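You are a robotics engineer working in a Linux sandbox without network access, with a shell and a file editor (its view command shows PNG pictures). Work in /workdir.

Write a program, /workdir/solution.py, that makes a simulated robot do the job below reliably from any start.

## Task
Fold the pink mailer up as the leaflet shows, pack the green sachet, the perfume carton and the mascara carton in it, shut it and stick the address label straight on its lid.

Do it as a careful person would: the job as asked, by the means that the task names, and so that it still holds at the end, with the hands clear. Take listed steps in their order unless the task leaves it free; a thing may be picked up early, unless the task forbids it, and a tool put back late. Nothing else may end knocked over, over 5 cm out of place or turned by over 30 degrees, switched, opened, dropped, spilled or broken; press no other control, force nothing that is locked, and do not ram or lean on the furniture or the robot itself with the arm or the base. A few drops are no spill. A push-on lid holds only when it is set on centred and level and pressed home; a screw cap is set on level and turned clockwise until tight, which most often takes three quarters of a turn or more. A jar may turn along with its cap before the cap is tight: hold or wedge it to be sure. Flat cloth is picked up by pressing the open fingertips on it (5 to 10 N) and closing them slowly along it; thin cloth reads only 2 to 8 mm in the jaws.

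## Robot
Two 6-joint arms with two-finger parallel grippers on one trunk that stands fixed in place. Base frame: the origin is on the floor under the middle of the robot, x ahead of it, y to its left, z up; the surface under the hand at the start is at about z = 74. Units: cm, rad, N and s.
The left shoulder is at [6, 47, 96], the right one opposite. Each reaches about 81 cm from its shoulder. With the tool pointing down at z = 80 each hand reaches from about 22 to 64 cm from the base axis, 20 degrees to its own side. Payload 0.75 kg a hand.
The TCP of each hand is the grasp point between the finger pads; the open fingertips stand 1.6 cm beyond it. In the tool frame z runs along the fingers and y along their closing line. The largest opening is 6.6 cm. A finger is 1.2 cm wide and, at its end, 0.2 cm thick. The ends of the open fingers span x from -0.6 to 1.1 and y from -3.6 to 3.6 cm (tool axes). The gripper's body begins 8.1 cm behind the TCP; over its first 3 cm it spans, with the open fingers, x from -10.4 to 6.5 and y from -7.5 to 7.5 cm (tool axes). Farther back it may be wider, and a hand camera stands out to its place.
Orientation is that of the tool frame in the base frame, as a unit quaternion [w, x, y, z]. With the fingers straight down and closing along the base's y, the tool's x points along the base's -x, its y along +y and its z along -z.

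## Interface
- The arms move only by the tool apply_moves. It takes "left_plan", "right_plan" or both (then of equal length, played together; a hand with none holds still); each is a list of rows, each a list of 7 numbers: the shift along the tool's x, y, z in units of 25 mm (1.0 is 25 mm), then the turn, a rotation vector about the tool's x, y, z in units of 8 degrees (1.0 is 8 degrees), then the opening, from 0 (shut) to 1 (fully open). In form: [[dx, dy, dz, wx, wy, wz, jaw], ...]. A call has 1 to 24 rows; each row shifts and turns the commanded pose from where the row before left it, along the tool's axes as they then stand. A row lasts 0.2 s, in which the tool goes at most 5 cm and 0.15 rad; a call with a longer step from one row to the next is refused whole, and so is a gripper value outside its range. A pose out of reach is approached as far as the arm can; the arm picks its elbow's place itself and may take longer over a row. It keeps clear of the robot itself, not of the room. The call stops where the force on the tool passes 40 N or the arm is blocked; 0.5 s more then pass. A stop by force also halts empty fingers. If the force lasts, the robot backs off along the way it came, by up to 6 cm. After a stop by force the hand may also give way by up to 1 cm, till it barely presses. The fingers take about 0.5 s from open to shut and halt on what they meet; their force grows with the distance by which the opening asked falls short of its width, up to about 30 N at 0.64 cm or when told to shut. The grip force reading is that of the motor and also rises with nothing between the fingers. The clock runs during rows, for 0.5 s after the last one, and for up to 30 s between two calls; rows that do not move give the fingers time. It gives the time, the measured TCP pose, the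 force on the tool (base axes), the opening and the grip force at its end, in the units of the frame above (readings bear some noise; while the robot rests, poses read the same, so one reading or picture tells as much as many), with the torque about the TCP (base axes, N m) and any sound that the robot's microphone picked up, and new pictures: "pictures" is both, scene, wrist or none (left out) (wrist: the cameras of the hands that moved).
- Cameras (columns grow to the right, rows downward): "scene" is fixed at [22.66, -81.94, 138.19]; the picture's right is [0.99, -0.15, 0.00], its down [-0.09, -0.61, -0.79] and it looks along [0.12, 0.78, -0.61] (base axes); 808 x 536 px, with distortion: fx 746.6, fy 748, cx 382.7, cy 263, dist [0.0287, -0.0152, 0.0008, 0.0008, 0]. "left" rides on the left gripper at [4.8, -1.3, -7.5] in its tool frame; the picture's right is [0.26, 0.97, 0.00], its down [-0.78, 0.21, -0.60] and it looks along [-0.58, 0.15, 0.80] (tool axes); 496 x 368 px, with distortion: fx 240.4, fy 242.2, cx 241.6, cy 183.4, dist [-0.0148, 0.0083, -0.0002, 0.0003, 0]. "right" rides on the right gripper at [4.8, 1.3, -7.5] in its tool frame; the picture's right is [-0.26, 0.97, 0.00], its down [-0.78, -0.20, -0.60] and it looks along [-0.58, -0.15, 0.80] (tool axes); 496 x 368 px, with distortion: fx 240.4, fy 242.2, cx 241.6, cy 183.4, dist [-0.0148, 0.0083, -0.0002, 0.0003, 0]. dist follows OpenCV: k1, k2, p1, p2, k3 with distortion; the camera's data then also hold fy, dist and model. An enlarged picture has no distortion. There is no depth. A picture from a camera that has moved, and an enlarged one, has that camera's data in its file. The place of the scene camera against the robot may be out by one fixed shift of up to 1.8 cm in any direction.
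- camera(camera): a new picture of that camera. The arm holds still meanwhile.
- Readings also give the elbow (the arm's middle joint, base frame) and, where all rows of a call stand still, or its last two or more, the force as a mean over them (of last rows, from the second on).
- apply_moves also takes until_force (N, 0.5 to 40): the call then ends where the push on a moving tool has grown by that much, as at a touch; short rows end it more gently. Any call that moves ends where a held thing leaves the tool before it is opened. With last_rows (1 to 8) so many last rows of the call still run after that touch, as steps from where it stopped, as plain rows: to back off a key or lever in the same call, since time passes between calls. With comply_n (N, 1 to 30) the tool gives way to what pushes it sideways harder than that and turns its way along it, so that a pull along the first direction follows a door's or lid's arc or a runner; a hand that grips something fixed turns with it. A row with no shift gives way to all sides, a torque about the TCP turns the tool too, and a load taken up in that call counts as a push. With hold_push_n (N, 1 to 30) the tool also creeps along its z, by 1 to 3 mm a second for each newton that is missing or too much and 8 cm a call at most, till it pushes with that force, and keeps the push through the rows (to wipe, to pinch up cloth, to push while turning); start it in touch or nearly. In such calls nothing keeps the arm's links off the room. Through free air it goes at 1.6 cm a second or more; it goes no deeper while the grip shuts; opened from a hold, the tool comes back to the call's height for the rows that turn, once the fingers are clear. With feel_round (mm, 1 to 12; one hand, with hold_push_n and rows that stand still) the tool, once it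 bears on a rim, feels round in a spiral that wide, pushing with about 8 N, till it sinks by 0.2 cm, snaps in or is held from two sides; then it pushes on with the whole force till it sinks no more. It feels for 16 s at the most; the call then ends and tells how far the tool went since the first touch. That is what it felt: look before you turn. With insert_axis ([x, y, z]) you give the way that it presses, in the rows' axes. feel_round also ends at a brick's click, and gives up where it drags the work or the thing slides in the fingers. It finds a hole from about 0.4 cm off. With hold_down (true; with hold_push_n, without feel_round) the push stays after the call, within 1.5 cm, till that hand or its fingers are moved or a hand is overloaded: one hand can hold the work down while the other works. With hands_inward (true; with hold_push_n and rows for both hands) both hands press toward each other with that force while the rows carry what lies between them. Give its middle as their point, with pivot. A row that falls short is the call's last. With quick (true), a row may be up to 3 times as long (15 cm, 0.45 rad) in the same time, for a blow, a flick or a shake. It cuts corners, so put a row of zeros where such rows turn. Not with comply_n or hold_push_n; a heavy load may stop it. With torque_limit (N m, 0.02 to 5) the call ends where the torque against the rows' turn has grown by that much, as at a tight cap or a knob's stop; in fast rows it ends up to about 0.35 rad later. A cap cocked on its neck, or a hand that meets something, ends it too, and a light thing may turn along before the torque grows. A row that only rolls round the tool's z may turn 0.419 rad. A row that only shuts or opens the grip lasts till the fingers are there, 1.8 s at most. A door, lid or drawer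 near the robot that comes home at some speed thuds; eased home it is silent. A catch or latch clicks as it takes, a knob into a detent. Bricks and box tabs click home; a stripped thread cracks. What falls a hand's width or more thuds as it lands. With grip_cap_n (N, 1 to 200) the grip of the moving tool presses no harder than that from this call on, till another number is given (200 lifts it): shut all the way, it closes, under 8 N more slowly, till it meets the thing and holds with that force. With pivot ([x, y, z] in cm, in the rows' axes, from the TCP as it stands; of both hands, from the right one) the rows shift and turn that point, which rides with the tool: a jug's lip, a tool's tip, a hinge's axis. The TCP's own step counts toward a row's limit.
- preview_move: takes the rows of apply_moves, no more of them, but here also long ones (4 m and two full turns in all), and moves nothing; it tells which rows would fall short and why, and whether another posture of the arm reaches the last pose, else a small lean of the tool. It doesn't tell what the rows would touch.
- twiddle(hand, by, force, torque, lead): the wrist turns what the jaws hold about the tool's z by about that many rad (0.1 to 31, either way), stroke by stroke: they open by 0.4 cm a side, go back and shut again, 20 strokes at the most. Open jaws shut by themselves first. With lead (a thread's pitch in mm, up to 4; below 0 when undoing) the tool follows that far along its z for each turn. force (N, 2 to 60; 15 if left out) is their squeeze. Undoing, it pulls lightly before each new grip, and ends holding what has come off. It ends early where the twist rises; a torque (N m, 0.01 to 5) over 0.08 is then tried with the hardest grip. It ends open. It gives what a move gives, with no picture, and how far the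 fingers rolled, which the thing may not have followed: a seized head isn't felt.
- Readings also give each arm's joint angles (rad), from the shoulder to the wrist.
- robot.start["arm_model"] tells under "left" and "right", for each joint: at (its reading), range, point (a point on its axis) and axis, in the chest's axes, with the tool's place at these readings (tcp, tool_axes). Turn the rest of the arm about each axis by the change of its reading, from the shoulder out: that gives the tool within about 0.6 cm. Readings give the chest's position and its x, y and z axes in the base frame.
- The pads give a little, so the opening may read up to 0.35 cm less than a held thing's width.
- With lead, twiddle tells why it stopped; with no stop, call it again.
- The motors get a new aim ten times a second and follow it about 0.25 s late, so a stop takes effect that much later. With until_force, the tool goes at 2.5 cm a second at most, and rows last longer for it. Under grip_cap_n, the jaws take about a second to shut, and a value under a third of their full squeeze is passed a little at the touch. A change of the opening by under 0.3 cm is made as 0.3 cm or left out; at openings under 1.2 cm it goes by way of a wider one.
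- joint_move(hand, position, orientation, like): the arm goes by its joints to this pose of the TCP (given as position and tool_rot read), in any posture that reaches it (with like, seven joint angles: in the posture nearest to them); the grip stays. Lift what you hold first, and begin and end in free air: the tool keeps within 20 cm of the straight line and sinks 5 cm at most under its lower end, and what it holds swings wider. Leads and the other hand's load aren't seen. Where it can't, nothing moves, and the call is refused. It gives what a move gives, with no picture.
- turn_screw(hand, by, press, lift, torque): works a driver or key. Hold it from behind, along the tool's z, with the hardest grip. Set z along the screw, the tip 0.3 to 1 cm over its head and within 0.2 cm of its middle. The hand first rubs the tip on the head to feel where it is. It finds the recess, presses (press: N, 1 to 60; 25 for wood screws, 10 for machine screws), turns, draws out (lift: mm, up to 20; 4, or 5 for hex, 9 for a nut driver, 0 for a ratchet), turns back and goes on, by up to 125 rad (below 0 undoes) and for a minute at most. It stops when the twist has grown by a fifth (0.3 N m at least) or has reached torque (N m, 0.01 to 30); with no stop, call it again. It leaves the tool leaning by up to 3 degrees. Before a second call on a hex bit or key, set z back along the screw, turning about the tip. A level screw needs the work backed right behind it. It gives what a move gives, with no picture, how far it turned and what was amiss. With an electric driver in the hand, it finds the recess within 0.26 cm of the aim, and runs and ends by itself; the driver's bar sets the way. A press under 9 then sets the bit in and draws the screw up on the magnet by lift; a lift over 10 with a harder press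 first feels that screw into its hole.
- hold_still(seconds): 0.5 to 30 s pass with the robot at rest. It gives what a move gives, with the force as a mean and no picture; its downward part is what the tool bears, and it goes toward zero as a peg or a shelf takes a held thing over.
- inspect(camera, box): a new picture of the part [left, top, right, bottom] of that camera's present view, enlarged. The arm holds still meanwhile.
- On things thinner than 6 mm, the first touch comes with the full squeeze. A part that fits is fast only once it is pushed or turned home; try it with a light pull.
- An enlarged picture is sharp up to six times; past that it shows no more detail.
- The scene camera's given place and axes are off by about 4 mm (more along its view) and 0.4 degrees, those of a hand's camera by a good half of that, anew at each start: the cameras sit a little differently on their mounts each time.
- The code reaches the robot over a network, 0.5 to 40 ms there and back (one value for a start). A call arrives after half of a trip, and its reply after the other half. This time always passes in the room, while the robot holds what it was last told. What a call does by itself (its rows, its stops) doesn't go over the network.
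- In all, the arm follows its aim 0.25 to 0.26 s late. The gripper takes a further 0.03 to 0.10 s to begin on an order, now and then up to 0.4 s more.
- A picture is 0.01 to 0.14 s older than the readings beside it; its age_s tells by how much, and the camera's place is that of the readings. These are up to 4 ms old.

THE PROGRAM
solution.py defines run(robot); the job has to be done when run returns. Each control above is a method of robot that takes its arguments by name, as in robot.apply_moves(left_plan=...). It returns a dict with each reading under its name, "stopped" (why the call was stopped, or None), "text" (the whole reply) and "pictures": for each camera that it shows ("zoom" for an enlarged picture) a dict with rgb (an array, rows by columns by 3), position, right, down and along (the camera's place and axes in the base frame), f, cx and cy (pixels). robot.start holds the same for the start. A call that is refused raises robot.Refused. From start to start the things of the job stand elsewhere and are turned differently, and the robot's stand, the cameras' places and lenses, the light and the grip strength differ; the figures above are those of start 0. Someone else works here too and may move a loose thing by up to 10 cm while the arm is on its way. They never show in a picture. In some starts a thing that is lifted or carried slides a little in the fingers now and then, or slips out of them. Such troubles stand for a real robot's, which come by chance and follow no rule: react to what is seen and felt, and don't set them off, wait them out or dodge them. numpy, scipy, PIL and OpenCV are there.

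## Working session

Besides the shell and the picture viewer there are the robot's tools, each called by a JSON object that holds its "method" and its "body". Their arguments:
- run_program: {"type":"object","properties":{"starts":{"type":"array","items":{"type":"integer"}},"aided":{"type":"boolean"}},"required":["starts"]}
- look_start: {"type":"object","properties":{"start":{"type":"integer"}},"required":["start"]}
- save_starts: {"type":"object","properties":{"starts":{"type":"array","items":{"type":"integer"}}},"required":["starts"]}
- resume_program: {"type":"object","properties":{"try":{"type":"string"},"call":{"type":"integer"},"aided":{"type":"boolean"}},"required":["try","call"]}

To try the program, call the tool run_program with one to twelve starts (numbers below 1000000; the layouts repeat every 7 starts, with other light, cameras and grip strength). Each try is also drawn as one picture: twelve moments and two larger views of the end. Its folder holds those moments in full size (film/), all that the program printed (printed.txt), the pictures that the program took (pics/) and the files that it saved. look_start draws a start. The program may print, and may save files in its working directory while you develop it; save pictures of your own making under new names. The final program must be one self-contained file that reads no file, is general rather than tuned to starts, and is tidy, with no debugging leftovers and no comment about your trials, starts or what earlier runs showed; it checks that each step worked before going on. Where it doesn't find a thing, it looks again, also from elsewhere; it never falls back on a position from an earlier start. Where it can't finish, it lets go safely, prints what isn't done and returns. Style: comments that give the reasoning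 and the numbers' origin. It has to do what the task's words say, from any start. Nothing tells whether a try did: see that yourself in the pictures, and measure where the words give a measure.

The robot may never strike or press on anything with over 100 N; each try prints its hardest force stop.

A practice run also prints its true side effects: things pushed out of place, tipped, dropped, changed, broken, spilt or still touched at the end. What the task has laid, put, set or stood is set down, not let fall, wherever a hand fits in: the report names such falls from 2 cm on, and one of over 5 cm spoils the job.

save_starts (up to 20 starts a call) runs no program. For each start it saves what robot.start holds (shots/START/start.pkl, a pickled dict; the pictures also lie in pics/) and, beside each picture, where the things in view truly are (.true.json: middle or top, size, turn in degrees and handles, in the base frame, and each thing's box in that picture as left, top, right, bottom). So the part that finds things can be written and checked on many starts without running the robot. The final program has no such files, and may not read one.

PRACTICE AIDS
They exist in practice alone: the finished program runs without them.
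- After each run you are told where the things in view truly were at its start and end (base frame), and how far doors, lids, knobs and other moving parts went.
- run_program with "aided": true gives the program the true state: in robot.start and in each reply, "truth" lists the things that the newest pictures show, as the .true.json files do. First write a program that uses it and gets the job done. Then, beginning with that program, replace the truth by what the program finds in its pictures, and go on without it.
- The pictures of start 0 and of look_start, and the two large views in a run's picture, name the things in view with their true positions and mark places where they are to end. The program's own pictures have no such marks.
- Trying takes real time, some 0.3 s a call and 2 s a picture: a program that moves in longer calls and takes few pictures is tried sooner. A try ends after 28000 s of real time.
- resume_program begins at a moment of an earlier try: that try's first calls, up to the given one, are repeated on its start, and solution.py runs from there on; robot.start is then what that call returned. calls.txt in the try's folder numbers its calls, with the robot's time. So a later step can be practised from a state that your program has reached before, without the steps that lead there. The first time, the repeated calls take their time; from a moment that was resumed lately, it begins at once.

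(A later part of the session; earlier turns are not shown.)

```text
truly, parts that move: pink mailer left front ear turns from 90 (shut) to 0 (open) degrees: -0 at the start, -23.1 to 160.9 on the way, 89.5 at the end; pink mailer right inner wall turns from 90 (shut) to 0 (open) degrees: 0 at the start, -0.1 to 110.1 on the way, 95.6 at the end; pink mailer front wall turns from 90 (shut) to 0 (open) degrees: 0 at the start, 0 to 144.8 on the way, 89.4 at the end; pink mailer left outer wall turns from 90 (shut) to 0 (open) degrees: -0 at the start, -0 to 90.5 on the way, 89.6 at the end; pink mailer right wall top turns from 90 (shut) to 0 (open) degrees: 0 at the start, -0.1 to 97.6 on the way, 83.7 at the end; pink mailer left wall top turns from 90 (shut) to 0 (open) degrees: 0 at the start, -1.1 to 93.8 on the way, 81.9 at the end; pink mailer left inner wall turns from 90 (shut) to 0 (open) degrees: 0 at the start, -0.1 to 109 on the way, 97.4 at the end; pink mailer right outer wall turns from 90 (shut) to 0 (open) degrees: -0 at the start, -0 to 90.7 on the way, 89.6 at the end
done: find the blank
done: raise the front and back walls
done: fold the ears in
done: lock the right side wall
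done: lock the left side wall
done: pack the green sachet
done: pack the perfume carton
done: pack the mascara carton
done: shut the mailer
the label lies at u, v = 0.8, -1.4 cm on the lid, turned by 1 degrees
done: stick the label on

start 304: the program ran to its end; ended at 701 s after 248 calls; force stops 1, the hardest at 40 N; side effects: none; picture: runs/076_start304/film.png
truly, at the start (base frame, cm): pink mailer middle [35.9, -0.2, 74.1], turned -84.0 degrees; green sachet middle [50.6, -35.1, 78.4], turned -103.0 degrees; pink mailer inside top [36.3, -0.2, 74.3], turned -84.0 degrees; perfume carton middle [43.3, -33.5, 77.2], turned -100.0 degrees; mascara carton middle [36.0, -31.8, 77.2], turned -94.0 degrees; address label middle [39.7, 38.1, 81.5], turned -116.0 degrees; pink mailer left outer wall middle [34.7, 12.2, 74.1], turned to -0.0 degrees (shut 90.0, open 0.0); pink mailer left wall top middle [34.3, 15.7, 74.1], turned to 0.0 degrees (shut 90.0, open 0.0); pink mailer left front ear middle [26.1, 10.4, 74.1], turned to -0.0 degrees (shut 90.0, open 0.0); pink mailer left inner wall middle [34.0, 19.1, 74.1], turned to 0.0 degrees (shut 90.0, open 0.0); pink mailer left back ear middle [43.4, 12.1, 74.1], turned to 0.0 degrees (shut 90.0, open 0.0); pink mailer front wall middle [27.2, -1.1, 74.1], turned to 0.0 degrees (shut 90.0, open 0.0); pink mailer back wall middle [44.7, 0.7, 74.1], turned to -0.0 degrees (shut 90.0, open 0.0); pink mailer left lid wing middle [52.3, 12.0, 74.1], turned to 0.0 degrees (shut 90.0, open 0.0); sample block middle [42.8, -33.3, 75.2], turned -103.0 degrees; pink mailer lid middle [53.3, 1.5, 74.1], turned to -0.0 degrees (shut 90.0, open 0.0)
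truly, at the end (base frame, cm): address label middle [36.5, 1.9, 80.4], turned -104.0 degrees; pink mailer left wall top middle [38.8, 12.2, 80.5], turned to 80.1 degrees (shut 90.0, open 0.0); label feeder middle [43.4, 36.3, 77.7], turned -116.0 degrees; pink mailer right wall top middle [34.0, -5.2, 80.5], turned to 81.4 degrees (shut 90.0, open 0.0); pink mailer left outer wall middle [38.9, 12.5, 77.3], turned to 89.6 degrees (shut 90.0, open 0.0); pink mailer left inner wall middle [38.7, 11.8, 77.5], turned to 99.1 degrees (shut 90.0, open 0.0); pink mailer left lid wing middle [38.6, 10.8, 78.0], turned to 102.8 degrees (shut 90.0, open 0.0); pink mailer right outer wall middle [33.9, -5.5, 77.3], turned to 89.6 degrees (shut 90.0, open 0.0); pink mailer right inner wall middle [34.1, -4.8, 77.5], turned to 97.9 degrees (shut 90.0, open 0.0); pink mailer right lid wing middle [34.4, -3.9, 78.0], turned to 103.1 degrees (shut 90.0, open 0.0); pink mailer lid middle [36.5, 3.5, 80.2], turned to 91.5 degrees (shut 90.0, open 0.0); sample block middle [42.7, -33.3, 75.2], turned -103.0 degrees; pink mailer front wall middle [30.9, 5.0, 77.3], turned to 89.4 degrees (shut 90.0, open 0.0); pink mailer tuck flap middle [31.2, 4.9, 77.2], turned to 88.1 degrees (shut 90.0, open 0.0); pink mailer back wall middle [41.8, 2.0, 77.3], turned to 90.9 degrees (shut 90.0, open 0.0)
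truly, parts that move: pink mailer left outer wall turns from 90 (shut) to 0 (open) degrees: -0 at the start, -0.1 to 90.4 on the way, 89.6 at the end; pink mailer left wall top turns from 90 (shut) to 0 (open) degrees: 0 at the start, 0 to 100.6 on the way, 80.1 at the end; pink mailer left front ear turns from 90 (shut) to 0 (open) degrees: -0 at the start, -25.6 to 155.5 on the way, 89.5 at the end; pink mailer left inner wall turns from 90 (shut) to 0 (open) degrees: 0 at the start, -0.2 to 100.7 on the way, 99.1 at the end; pink mailer left back ear turns from 90 (shut) to 0 (open) degrees: 0 at the start, -25.9 to 157 on the way, 89.5 at the end; pink mailer front wall turns from 90 (shut) to 0 (open) degrees: 0 at the start, 0 to 145.7 on the way, 89.4 at the end; pink mailer back wall turns from 90 (shut) to 0 (open) degrees: -0 at the start, -0.1 to 138.8 on the way, 90.9 at the end; pink mailer left lid wing turns from 90 (shut) to 0 (open) degrees: 0 at the start, -3.6 to 172 on the way, 102.8 at the end
done: find the blank
trouble with creasing the front wall: stopped in row 2 (right hand): the force on the tool passed its limit at 40 N (the readings are from after the stop); the commanded pose is now the measured one
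done: raise the front and back walls
done: fold the ears in
done: lock the right side wall
done: lock the left side wall
done: pack the green sachet
done: pack the perfume carton
done: pack the mascara carton
done: shut the mailer
the label lies at u, v = 0.6, -1.4 cm on the lid, turned by 0 degrees
done: stick the label on

start 305: the program ran to its end; ended at 724 s after 252 calls; force stops 0; side effects: none; picture: runs/076_start305/film.png
truly, at the start (base frame, cm): pink mailer middle [35.2, 2.4, 74.1], turned -67.0 degrees; green sachet middle [48.5, -32.4, 78.4], turned -75.0 degrees; pink mailer inside top [35.6, 2.5, 74.3], turned -67.0 degrees; perfume carton middle [41.2, -34.3, 77.2], turned -73.0 degrees; mascara carton middle [33.9, -36.2, 77.2], turned -67.0 degrees; address label middle [34.3, 39.5, 81.5], turned -99.0 degrees; pink mailer left outer wall middle [30.3, 13.8, 74.1], turned to -0.0 degrees (shut 90.0, open 0.0); pink mailer back wall middle [43.3, 5.9, 74.1], turned to -0.0 degrees (shut 90.0, open 0.0); pink mailer left back ear middle [38.6, 16.4, 74.1], turned to 0.0 degrees (shut 90.0, open 0.0); pink mailer left wall top middle [28.9, 17.0, 74.1], turned to 0.0 degrees (shut 90.0, open 0.0); pink mailer front wall middle [27.2, -1.1, 74.1], turned to 0.0 degrees (shut 90.0, open 0.0); pink mailer left front ear middle [22.7, 9.5, 74.1], turned to -0.0 degrees (shut 90.0, open 0.0); pink mailer left inner wall middle [27.5, 20.2, 74.1], turned to 0.0 degrees (shut 90.0, open 0.0); pink mailer right inner wall middle [42.9, -15.5, 74.1], turned to 0.0 degrees (shut 90.0, open 0.0); pink mailer right front ear middle [31.9, -11.6, 74.1], turned to -0.0 degrees (shut 90.0, open 0.0); pink mailer right wall top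 middle [41.6, -12.3, 74.1], turned to 0.0 degrees (shut 90.0, open 0.0)
truly, at the end (base frame, cm): address label middle [36.4, 1.5, 80.4], turned -105.0 degrees; pink mailer left wall top middle [38.7, 12.0, 80.5], turned to 82.6 degrees (shut 90.0, open 0.0); pink mailer right wall top middle [33.7, -5.3, 80.5], turned to 83.9 degrees (shut 90.0, open 0.0); pink mailer left outer wall middle [38.8, 12.3, 77.3], turned to 89.6 degrees (shut 90.0, open 0.0); label feeder middle [38.3, 38.9, 77.7], turned -99.0 degrees; pink mailer left inner wall middle [38.6, 11.6, 77.4], turned to 96.7 degrees (shut 90.0, open 0.0); pink mailer left lid wing middle [38.5, 10.7, 78.0], turned to 102.7 degrees (shut 90.0, open 0.0); pink mailer right outer wall middle [33.6, -5.6, 77.3], turned to 89.6 degrees (shut 90.0, open 0.0); pink mailer right inner wall middle [33.8, -4.9, 77.4], turned to 95.4 degrees (shut 90.0, open 0.0); pink mailer right lid wing middle [34.2, -4.0, 78.0], turned to 103.1 degrees (shut 90.0, open 0.0); pink mailer lid middle [36.2, 3.3, 80.2], turned to 91.5 degrees (shut 90.0, open 0.0); sample block middle [40.6, -34.5, 75.2], turned -75.0 degrees; pink mailer front wall middle [30.7, 4.9, 77.3], turned to 89.4 degrees (shut 90.0, open 0.0); pink mailer back wall middle [41.6, 1.8, 77.3], turned to 90.9 degrees (shut 90.0, open 0.0)
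truly, parts that move: pink mailer left outer wall turns from 90 (shut) to 0 (open) degrees: -0 at the start, -0 to 90.4 on the way, 89.6 at the end; pink mailer back wall turns from 90 (shut) to 0 (open) degrees: -0 at the start, -0.1 to 130.2 on the way, 90.9 at the end; pink mailer left back ear turns from 90 (shut) to 0 (open) degrees: 0 at the start, -27.5 to 155.2 on the way, 89.5 at the end; pink mailer left wall top turns from 90 (shut) to 0 (open) degrees: 0 at the start, -0.3 to 97 on the way, 82.6 at the end; pink mailer front wall turns from 90 (shut) to 0 (open) degrees: 0 at the start, 0 to 145.8 on the way, 89.4 at the end; pink mailer left front ear turns from 90 (shut) to 0 (open) degrees: -0 at the start, -25.8 to 154.7 on the way, 89.5 at the end; pink mailer left inner wall turns from 90 (shut) to 0 (open) degrees: 0 at the start, -0.2 to 108.9 on the way, 96.7 at the end; pink mailer right inner wall turns from 90 (shut) to 0 (open) degrees: 0 at the start, -0.1 to 109.9 on the way, 95.4 at the end
done: find the blank
done: raise the front and back walls
done: fold the ears in
done: lock the right side wall
done: lock the left side wall
done: pack the green sachet
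done: pack the perfume carton
done: pack the mascara carton
done: shut the mailer
the label lies at u, v = 0.6, -1.7 cm on the lid, turned by 0 degrees
done: stick the label on

start 306: the program ran to its end; ended at 726 s after 254 calls; force stops 0; side effects: none; picture: runs/076_start306/film.png
truly, at the start (base frame, cm): pink mailer middle [36.6, 3.9, 74.1], turned -123.0 degrees; green sachet middle [45.9, -33.3, 78.4], turned -95.0 degrees; pink mailer inside top [36.9, 3.7, 74.3], turned -123.0 degrees; perfume carton middle [38.5, -32.7, 77.2], turned -92.0 degrees; mascara carton middle [31.0, -32.0, 77.2], turned -86.0 degrees; address label middle [43.8, 37.4, 81.5], turned -104.0 degrees; pink mailer front wall middle [29.2, 8.6, 74.1], turned to 0.0 degrees (shut 90.0, open 0.0); pink mailer left front ear middle [35.5, 18.2, 74.1], turned to -0.0 degrees (shut 90.0, open 0.0); pink mailer left outer wall middle [43.3, 14.4, 74.1], turned to -0.0 degrees (shut 90.0, open 0.0); pink mailer left wall top middle [45.2, 17.4, 74.1], turned to 0.0 degrees (shut 90.0, open 0.0); pink mailer left inner wall middle [47.0, 20.3, 74.1], turned to 0.0 degrees (shut 90.0, open 0.0); pink mailer right front ear middle [23.1, -1.2, 74.1], turned to -0.0 degrees (shut 90.0, open 0.0); sample block middle [38.0, -32.6, 75.2], turned -95.0 degrees; pink mailer left back ear middle [50.1, 8.9, 74.1], turned to 0.0 degrees (shut 90.0, open 0.0); pink mailer back wall middle [44.0, -0.9, 74.1], turned to -0.0 degrees (shut 90.0, open 0.0); pink mailer right outer wall middle [29.9, -6.7, 74.1], turned to -0.0 degrees (shut 90.0, open 0.0)
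truly, at the end (base frame, cm): address label middle [35.7, 2.0, 80.4], turned -106.0 degrees; pink mailer left wall top middle [38.6, 12.1, 80.5], turned to 84.1 degrees (shut 90.0, open 0.0); pink mailer right wall top middle [33.3, -5.1, 80.5], turned to 82.0 degrees (shut 90.0, open 0.0); pink mailer left outer wall middle [38.7, 12.4, 77.3], turned to 89.6 degrees (shut 90.0, open 0.0); label feeder middle [47.7, 36.4, 77.7], turned -104.0 degrees; pink mailer left inner wall middle [38.5, 11.7, 77.4], turned to 95.2 degrees (shut 90.0, open 0.0); pink mailer left lid wing middle [38.4, 10.8, 78.0], turned to 102.9 degrees (shut 90.0, open 0.0); pink mailer right outer wall middle [33.2, -5.5, 77.3], turned to 89.6 degrees (shut 90.0, open 0.0); pink mailer right inner wall middle [33.4, -4.8, 77.4], turned to 97.3 degrees (shut 90.0, open 0.0); pink mailer right lid wing middle [33.8, -3.9, 78.0], turned to 103.1 degrees (shut 90.0, open 0.0); sample block middle [37.8, -32.6, 75.2], turned -95.0 degrees; pink mailer lid middle [36.0, 3.5, 80.2], turned to 91.5 degrees (shut 90.0, open 0.0); pink mailer front wall middle [30.5, 5.2, 77.3], turned to 89.4 degrees (shut 90.0, open 0.0); pink mailer tuck flap middle [30.8, 5.1, 77.2], turned to 88.1 degrees (shut 90.0, open 0.0); pink mailer back wall middle [41.3, 1.8, 77.3], turned to 90.9 degrees (shut 90.0, open 0.0)
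truly, parts that move: pink mailer front wall turns from 90 (shut) to 0 (open) degrees: 0 at the start, 0 to 145.1 on the way, 89.4 at the end; pink mailer left front ear turns from 90 (shut) to 0 (open) degrees: -0 at the start, -23.8 to 157 on the way, 89.5 at the end; pink mailer left outer wall turns from 90 (shut) to 0 (open) degrees: -0 at the start, -0 to 90.5 on the way, 89.6 at the end; pink mailer left wall top turns from 90 (shut) to 0 (open) degrees: 0 at the start, 0 to 93.9 on the way, 84.1 at the end; pink mailer left inner wall turns from 90 (shut) to 0 (open) degrees: 0 at the start, -0.2 to 110.4 on the way, 95.2 at the end; pink mailer right front ear turns from 90 (shut) to 0 (open) degrees: -0 at the start, -23.8 to 158.2 on the way, 89.5 at the end; pink mailer left back ear turns from 90 (shut) to 0 (open) degrees: 0 at the start, -27.7 to 158.1 on the way, 89.5 at the end; pink mailer back wall turns from 90 (shut) to 0 (open) degrees: -0 at the start, -0.1 to 130.1 on the way, 90.9 at the end
done: find the blank
done: raise the front and back walls
done: fold the ears in
done: lock the right side wall
done: lock the left side wall
done: pack the green sachet
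done: pack the perfume carton
done: pack the mascara carton
done: shut the mailer
the label lies at u, v = 0.2, -1.5 cm on the lid, turned by 1 degrees
done: stick the label on

start 307: the program ran to its end; ended at 723 s after 253 calls; force stops 0; side effects: none; picture: runs/076_start307/film.png
truly, at the start (base frame, cm): pink mailer middle [35.6, 2.9, 74.1], turned -103.0 degrees; green sachet middle [46.9, -32.9, 78.4], turned -79.0 degrees; pink mailer inside top [36.0, 2.8, 74.3], turned -103.0 degrees; perfume carton middle [39.6, -34.4, 77.2], turned -76.0 degrees; mascara carton middle [32.2, -35.8, 77.2], turned -70.0 degrees; address label middle [35.5, 40.6, 81.5], turned -120.0 degrees; pink mailer front wall middle [27.0, 4.8, 74.1], turned to 0.0 degrees (shut 90.0, open 0.0); pink mailer left outer wall middle [38.3, 15.0, 74.1], turned to -0.0 degrees (shut 90.0, open 0.0); sample block middle [39.1, -34.5, 75.2], turned -79.0 degrees; pink mailer left front ear middle [29.7, 16.0, 74.1], turned to -0.0 degrees (shut 90.0, open 0.0); pink mailer right back ear middle [41.5, -10.3, 74.1], turned to 0.0 degrees (shut 90.0, open 0.0); pink mailer right inner wall middle [31.2, -16.1, 74.1], turned to 0.0 degrees (shut 90.0, open 0.0); pink mailer left wall top middle [39.1, 18.4, 74.1], turned to 0.0 degrees (shut 90.0, open 0.0); pink mailer back wall middle [44.2, 0.9, 74.1], turned to -0.0 degrees (shut 90.0, open 0.0); pink mailer left back ear middle [46.6, 12.1, 74.1], turned to 0.0 degrees (shut 90.0, open 0.0); pink mailer right wall top middle [32.0, -12.7, 74.1], turned to 0.0 degrees (shut 90.0, open 0.0)
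truly, at the end (base frame, cm): address label middle [36.2, 2.1, 80.4], turned -104.0 degrees; pink mailer left wall top middle [38.8, 12.2, 80.5], turned to 84.6 degrees (shut 90.0, open 0.0); pink mailer right wall top middle [33.9, -5.1, 80.5], turned to 80.1 degrees (shut 90.0, open 0.0); label feeder middle [39.0, 38.6, 77.7], turned -120.0 degrees; pink mailer left outer wall middle [38.9, 12.6, 77.3], turned to 89.6 degrees (shut 90.0, open 0.0); pink mailer left inner wall middle [38.7, 11.9, 77.4], turned to 94.7 degrees (shut 90.0, open 0.0); pink mailer left lid wing middle [38.5, 10.9, 78.0], turned to 102.8 degrees (shut 90.0, open 0.0); pink mailer right outer wall middle [33.8, -5.5, 77.3], turned to 89.6 degrees (shut 90.0, open 0.0); pink mailer right inner wall middle [34.0, -4.8, 77.5], turned to 99.1 degrees (shut 90.0, open 0.0); pink mailer right lid wing middle [34.4, -3.9, 78.0], turned to 103.1 degrees (shut 90.0, open 0.0); pink mailer lid middle [36.4, 3.5, 80.2], turned to 91.5 degrees (shut 90.0, open 0.0); sample block middle [39.0, -34.5, 75.2], turned -79.0 degrees; pink mailer front wall middle [30.9, 5.1, 77.3], turned to 89.4 degrees (shut 90.0, open 0.0); pink mailer tuck flap middle [31.2, 5.0, 77.2], turned to 88.1 degrees (shut 90.0, open 0.0); pink mailer back wall middle [41.8, 2.0, 77.3], turned to 90.9 degrees (shut 90.0, open 0.0)
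truly, parts that move: pink mailer front wall turns from 90 (shut) to 0 (open) degrees: 0 at the start, 0 to 146.9 on the way, 89.4 at the end; pink mailer left outer wall turns from 90 (shut) to 0 (open) degrees: -0 at the start, -0 to 90.4 on the way, 89.6 at the end; pink mailer left front ear turns from 90 (shut) to 0 (open) degrees: -0 at the start, -27.9 to 157.2 on the way, 89.5 at the end; pink mailer right back ear turns from 90 (shut) to 0 (open) degrees: 0 at the start, -9.8 to 157.3 on the way, 89.5 at the end; pink mailer right inner wall turns from 90 (shut) to 0 (open) degrees: 0 at the start, -0.1 to 110.9 on the way, 99.1 at the end; pink mailer left wall top turns from 90 (shut) to 0 (open) degrees: 0 at the start, 0 to 99.9 on the way, 84.6 at the end; pink mailer back wall turns from 90 (shut) to 0 (open) degrees: -0 at the start, -0 to 138.7 on the way, 90.9 at the end; pink mailer left back ear turns from 90 (shut) to 0 (open) degrees: 0 at the start, -25.2 to 158.9 on the way, 89.5 at the end
done: find the blank
done: raise the front and back walls
done: fold the ears in
done: lock the right side wall
done: lock the left side wall
done: pack the green sachet
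done: pack the perfume carton
done: pack the mascara carton
done: shut the mailer
the label lies at u, v = 0.2, -1.4 cm on the lid, turned by 1 degrees
done: stick the label on

start 308: the program ran to its end; ended at 728 s after 255 calls; force stops 0; side effects: none; picture: runs/076_start308/film.png
truly, at the start (base frame, cm): pink mailer middle [34.6, -5.7, 74.1], turned -59.0 degrees; green sachet middle [45.7, -35.1, 78.4], turned -89.0 degrees; pink mailer inside top [35.0, -5.5, 74.3], turned -59.0 degrees; perfume carton middle [38.2, -35.3, 77.2], turned -86.0 degrees; mascara carton middle [30.7, -35.4, 77.2], turned -80.0 degrees; address label middle [35.7, 37.3, 81.5], turned -73.0 degrees; sample block middle [37.7, -35.3, 75.2], turned -89.0 degrees; pink mailer right inner wall middle [44.6, -22.3, 74.1], turned to 0.0 degrees (shut 90.0, open 0.0); pink mailer right front ear middle [33.1, -20.0, 74.1], turned to -0.0 degrees (shut 90.0, open 0.0); pink mailer right wall top middle [42.9, -19.4, 74.1], turned to 0.0 degrees (shut 90.0, open 0.0); pink mailer back wall middle [42.2, -1.2, 74.1], turned to -0.0 degrees (shut 90.0, open 0.0); pink mailer left back ear middle [36.2, 8.6, 74.1], turned to 0.0 degrees (shut 90.0, open 0.0); pink mailer left outer wall middle [28.2, 5.1, 74.1], turned to -0.0 degrees (shut 90.0, open 0.0); pink mailer right outer wall middle [41.1, -16.4, 74.1], turned to -0.0 degrees (shut 90.0, open 0.0); pink mailer left wall top middle [26.4, 8.0, 74.1], turned to 0.0 degrees (shut 90.0, open 0.0); pink mailer front wall middle [27.1, -10.2, 74.1], turned to 0.0 degrees (shut 90.0, open 0.0)
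truly, at the end (base frame, cm): address label middle [36.6, 2.2, 80.4], turned -105.0 degrees; pink mailer left wall top middle [39.2, 12.3, 80.5], turned to 81.7 degrees (shut 90.0, open 0.0); pink mailer right wall top middle [34.0, -5.0, 80.5], turned to 80.7 degrees (shut 90.0, open 0.0); label feeder middle [39.6, 38.5, 77.7], turned -73.0 degrees; pink mailer left outer wall middle [39.3, 12.6, 77.3], turned to 89.6 degrees (shut 90.0, open 0.0); pink mailer left inner wall middle [39.1, 11.9, 77.5], turned to 97.6 degrees (shut 90.0, open 0.0); pink mailer left lid wing middle [38.9, 11.0, 78.0], turned to 102.7 degrees (shut 90.0, open 0.0); pink mailer right outer wall middle [33.9, -5.3, 77.3], turned to 89.6 degrees (shut 90.0, open 0.0); pink mailer right inner wall middle [34.1, -4.6, 77.5], turned to 98.5 degrees (shut 90.0, open 0.0); pink mailer right lid wing middle [34.5, -3.7, 78.0], turned to 103.1 degrees (shut 90.0, open 0.0); pink mailer lid middle [36.7, 3.7, 80.2], turned to 91.5 degrees (shut 90.0, open 0.0); sample block middle [37.5, -35.3, 75.2], turned -89.0 degrees; pink mailer front wall middle [31.2, 5.3, 77.3], turned to 89.4 degrees (shut 90.0, open 0.0); pink mailer tuck flap middle [31.4, 5.2, 77.2], turned to 88.1 degrees (shut 90.0, open 0.0); pink mailer back wall middle [42.0, 2.1, 77.3], turned to 90.9 degrees (shut 90.0, open 0.0); mailer leaflet middle [78.8, 6.8, 87.3], turned -80.0 degrees
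truly, parts that move: pink mailer right inner wall turns from 90 (shut) to 0 (open) degrees: 0 at the start, -0.2 to 110.8 on the way, 98.5 at the end; pink mailer right front ear turns from 90 (shut) to 0 (open) degrees: -0 at the start, -22.2 to 156.8 on the way, 89.5 at the end; pink mailer right wall top turns from 90 (shut) to 0 (open) degrees: 0 at the start, 0 to 91.1 on the way, 80.7 at the end; pink mailer back wall turns from 90 (shut) to 0 (open) degrees: -0 at the start, -0 to 130.1 on the way, 90.9 at the end; pink mailer left back ear turns from 90 (shut) to 0 (open) degrees: 0 at the start, -26.8 to 149.8 on the way, 89.5 at the end; pink mailer left outer wall turns from 90 (shut) to 0 (open) degrees: -0 at the start, -0.1 to 90.4 on the way, 89.6 at the end; pink mailer right outer wall turns from 90 (shut) to 0 (open) degrees: -0 at the start, -0 to 90.6 on the way, 89.6 at the end; pink mailer left wall top turns from 90 (shut) to 0 (open) degrees: 0 at the start, -1.6 to 92.6 on the way, 81.7 at the end
done: find the blank
done: raise the front and back walls
done: fold the ears in
done: lock the right side wall
done: lock the left side wall
done: pack the green sachet
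done: pack the perfume carton
done: pack the mascara carton
done: shut the mailer
the label lies at u, v = 0.4, -1.3 cm on the lid, turned by 0 degrees
done: stick the label on

start 309: the program ran to its end; ended at 722 s after 253 calls; force stops 1, the hardest at 40 N; side effects: none; picture: runs/076_start309/film.png
truly, at the start (base frame, cm): pink mailer middle [35.0, -4.4, 74.1], turned -60.0 degrees; green sachet middle [48.2, -32.6, 78.4], turned -91.0 degrees; pink mailer inside top [35.4, -4.2, 74.3], turned -60.0 degrees; perfume carton middle [40.7, -32.4, 77.2], turned -89.0 degrees; mascara carton middle [33.2, -32.3, 77.2], turned -83.0 degrees; address label middle [39.2, 38.8, 81.5], turned -110.0 degrees; pink mailer right front ear middle [33.2, -18.7, 74.1], turned to -0.0 degrees (shut 90.0, open 0.0); sample block middle [40.2, -32.4, 75.2], turned -91.0 degrees; pink mailer right wall top middle [43.0, -18.3, 74.1], turned to 0.0 degrees (shut 90.0, open 0.0); pink mailer right inner wall middle [44.7, -21.3, 74.1], turned to 0.0 degrees (shut 90.0, open 0.0); pink mailer right outer wall middle [41.3, -15.3, 74.1], turned to -0.0 degrees (shut 90.0, open 0.0); pink mailer left outer wall middle [28.8, 6.4, 74.1], turned to -0.0 degrees (shut 90.0, open 0.0); pink mailer left front ear middle [21.8, 1.3, 74.1], turned to -0.0 degrees (shut 90.0, open 0.0); pink mailer left wall top middle [27.1, 9.5, 74.1], turned to 0.0 degrees (shut 90.0, open 0.0); pink mailer front wall middle [27.4, -8.8, 74.1], turned to 0.0 degrees (shut 90.0, open 0.0); pink mailer left inner wall middle [25.4, 12.4, 74.1], turned to 0.0 degrees (shut 90.0, open 0.0)
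truly, at the end (base frame, cm): address label middle [36.0, 1.9, 80.4], turned -106.0 degrees; pink mailer left wall top middle [38.6, 12.4, 80.5], turned to 83.3 degrees (shut 90.0, open 0.0); pink mailer right wall top middle [33.3, -4.8, 80.5], turned to 82.1 degrees (shut 90.0, open 0.0); label feeder middle [43.0, 37.5, 77.7], turned -110.0 degrees; pink mailer left outer wall middle [38.7, 12.7, 77.3], turned to 89.6 degrees (shut 90.0, open 0.0); pink mailer left inner wall middle [38.5, 12.0, 77.4], turned to 96.0 degrees (shut 90.0, open 0.0); pink mailer left lid wing middle [38.4, 11.1, 78.0], turned to 102.4 degrees (shut 90.0, open 0.0); pink mailer right outer wall middle [33.2, -5.1, 77.3], turned to 89.6 degrees (shut 90.0, open 0.0); pink mailer right inner wall middle [33.4, -4.5, 77.4], turned to 97.2 degrees (shut 90.0, open 0.0); pink mailer right lid wing middle [33.8, -3.6, 78.0], turned to 103.1 degrees (shut 90.0, open 0.0); pink mailer lid middle [36.0, 3.8, 80.2], turned to 91.5 degrees (shut 90.0, open 0.0); sample block middle [40.0, -32.4, 75.2], turned -91.0 degrees; pink mailer front wall middle [30.5, 5.5, 77.3], turned to 89.4 degrees (shut 90.0, open 0.0); pink mailer tuck flap middle [30.8, 5.4, 77.2], turned to 88.1 degrees (shut 90.0, open 0.0); pink mailer back wall middle [41.3, 2.1, 77.3], turned to 90.9 degrees (shut 90.0, open 0.0)
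truly, parts that move: pink mailer right front ear turns from 90 (shut) to 0 (open) degrees: -0 at the start, -27.9 to 154 on the way, 89.5 at the end; pink mailer right wall top turns from 90 (shut) to 0 (open) degrees: 0 at the start, 0 to 93.9 on the way, 82.1 at the end; pink mailer right inner wall turns from 90 (shut) to 0 (open) degrees: 0 at the start, -0.1 to 112 on the way, 97.2 at the end; pink mailer right outer wall turns from 90 (shut) to 0 (open) degrees: -0 at the start, -0 to 90.6 on the way, 89.6 at the end; pink mailer left outer wall turns from 90 (shut) to 0 (open) degrees: -0 at the start, -0.1 to 90.5 on the way, 89.6 at the end; pink mailer left front ear turns from 90 (shut) to 0 (open) degrees: -0 at the start, -27.9 to 159.8 on the way, 89.5 at the end; pink mailer left wall top turns from 90 (shut) to 0 (open) degrees: 0 at the start, 0 to 98.1 on the way, 83.3 at the end; pink mailer front wall turns from 90 (shut) to 0 (open) degrees: 0 at the start, 0 to 146.9 on the way, 89.4 at the end
done: find the blank
done: raise the front and back walls
done: fold the ears in
done: lock the right side wall
stopped while withdrawing: stopped in row 24 (left hand): the force on the tool passed its limit at 40 N (the readings are from after the stop); the commanded pose is now the measured one
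done: lock the left side wall
done: pack the green sachet
done: pack the perfume carton
done: pack the mascara carton
done: shut the mailer
the label lies at u, v = 0.5, -1.8 cm on the lid, turned by 1 degrees
done: stick the label on

start 310: the program ran to its end; ended at 713 s after 255 calls; force stops 0; side effects: none; picture: runs/076_start310/film.png
truly, at the start (base frame, cm): pink mailer middle [37.0, -1.5, 74.1], turned -85.0 degrees; green sachet middle [46.6, -34.2, 78.4], turned -90.0 degrees; pink mailer inside top [37.4, -1.5, 74.3], turned -85.0 degrees; perfume carton middle [39.1, -34.2, 77.2], turned -87.0 degrees; mascara carton middle [31.6, -34.2, 77.2], turned -81.0 degrees; address label middle [38.8, 37.5, 81.5], turned -105.0 degrees; pink mailer left outer wall middle [35.8, 10.9, 74.1], turned to -0.0 degrees (shut 90.0, open 0.0); pink mailer left wall top middle [35.5, 14.4, 74.1], turned to 0.0 degrees (shut 90.0, open 0.0); pink mailer left front ear middle [27.3, 9.2, 74.1], turned to -0.0 degrees (shut 90.0, open 0.0); pink mailer left inner wall middle [35.2, 17.8, 74.1], turned to 0.0 degrees (shut 90.0, open 0.0); pink mailer left back ear middle [44.6, 10.7, 74.1], turned to 0.0 degrees (shut 90.0, open 0.0); pink mailer front wall middle [28.2, -2.3, 74.1], turned to 0.0 degrees (shut 90.0, open 0.0); pink mailer right inner wall middle [38.7, -20.8, 74.1], turned to 0.0 degrees (shut 90.0, open 0.0); pink mailer back wall middle [45.7, -0.7, 74.1], turned to -0.0 degrees (shut 90.0, open 0.0); pink mailer right wall top middle [38.4, -17.4, 74.1], turned to 0.0 degrees (shut 90.0, open 0.0); pink mailer right outer wall middle [38.1, -14.0, 74.1], turned to -0.0 degrees (shut 90.0, open 0.0)
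truly, at the end (base frame, cm): address label middle [36.0, 0.9, 80.4], turned -104.0 degrees; pink mailer left wall top middle [37.8, 11.0, 80.5], turned to 82.9 degrees (shut 90.0, open 0.0); pink mailer right wall top middle [32.9, -6.3, 80.5], turned to 81.9 degrees (shut 90.0, open 0.0); label feeder middle [42.7, 36.4, 77.7], turned -105.0 degrees; pink mailer left outer wall middle [37.9, 11.3, 77.3], turned to 89.6 degrees (shut 90.0, open 0.0); pink mailer left inner wall middle [37.7, 10.7, 77.4], turned to 96.4 degrees (shut 90.0, open 0.0); pink mailer left lid wing middle [37.5, 9.7, 78.0], turned to 102.7 degrees (shut 90.0, open 0.0); pink mailer right outer wall middle [32.8, -6.7, 77.3], turned to 89.6 degrees (shut 90.0, open 0.0); pink mailer right inner wall middle [33.0, -6.0, 77.4], turned to 97.4 degrees (shut 90.0, open 0.0); pink mailer right lid wing middle [33.3, -5.1, 78.0], turned to 103.1 degrees (shut 90.0, open 0.0); sample block middle [38.3, -34.2, 75.2], turned -90.0 degrees; pink mailer lid middle [35.4, 2.3, 80.2], turned to 91.5 degrees (shut 90.0, open 0.0); pink mailer front wall middle [29.9, 3.9, 77.3], turned to 89.4 degrees (shut 90.0, open 0.0); pink mailer tuck flap middle [30.1, 3.8, 77.2], turned to 88.1 degrees (shut 90.0, open 0.0); pink mailer back wall middle [40.7, 0.8, 77.3], turned to 90.9 degrees (shut 90.0, open 0.0); mailer leaflet middle [78.4, 11.9, 87.3], turned -94.0 degrees
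truly, parts that move: pink mailer left outer wall turns from 90 (shut) to 0 (open) degrees: -0 at the start, -0.1 to 90.4 on the way, 89.6 at the end; pink mailer left wall top turns from 90 (shut) to 0 (open) degrees: 0 at the start, -0.3 to 99.7 on the way, 82.9 at the end; pink mailer left front ear turns from 90 (shut) to 0 (open) degrees: -0 at the start, -25.8 to 159.1 on the way, 89.5 at the end; pink mailer left inner wall turns from 90 (shut) to 0 (open) degrees: 0 at the start, -0.2 to 110.3 on the way, 96.4 at the end; pink mailer left back ear turns from 90 (shut) to 0 (open) degrees: 0 at the start, -26.6 to 154.1 on the way, 89.5 at the end; pink mailer front wall turns from 90 (shut) to 0 (open) degrees: 0 at the start, 0 to 145.8 on the way, 89.4 at the end; pink mailer right inner wall turns from 90 (shut) to 0 (open) degrees: 0 at the start, -0.2 to 111.1 on the way, 97.4 at the end; pink mailer back wall turns from 90 (shut) to 0 (open) degrees: -0 at the start, -0.1 to 130 on the way, 90.9 at the end
done: find the blank
done: raise the front and back walls
done: fold the ears in
done: lock the right side wall
done: lock the left side wall
done: pack the green sachet
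done: pack the perfume carton
done: pack the mascara carton
done: shut the mailer
the label lies at u, v = 0.9, -1.3 cm on the lid, turned by 3 degrees
done: stick the label on
```

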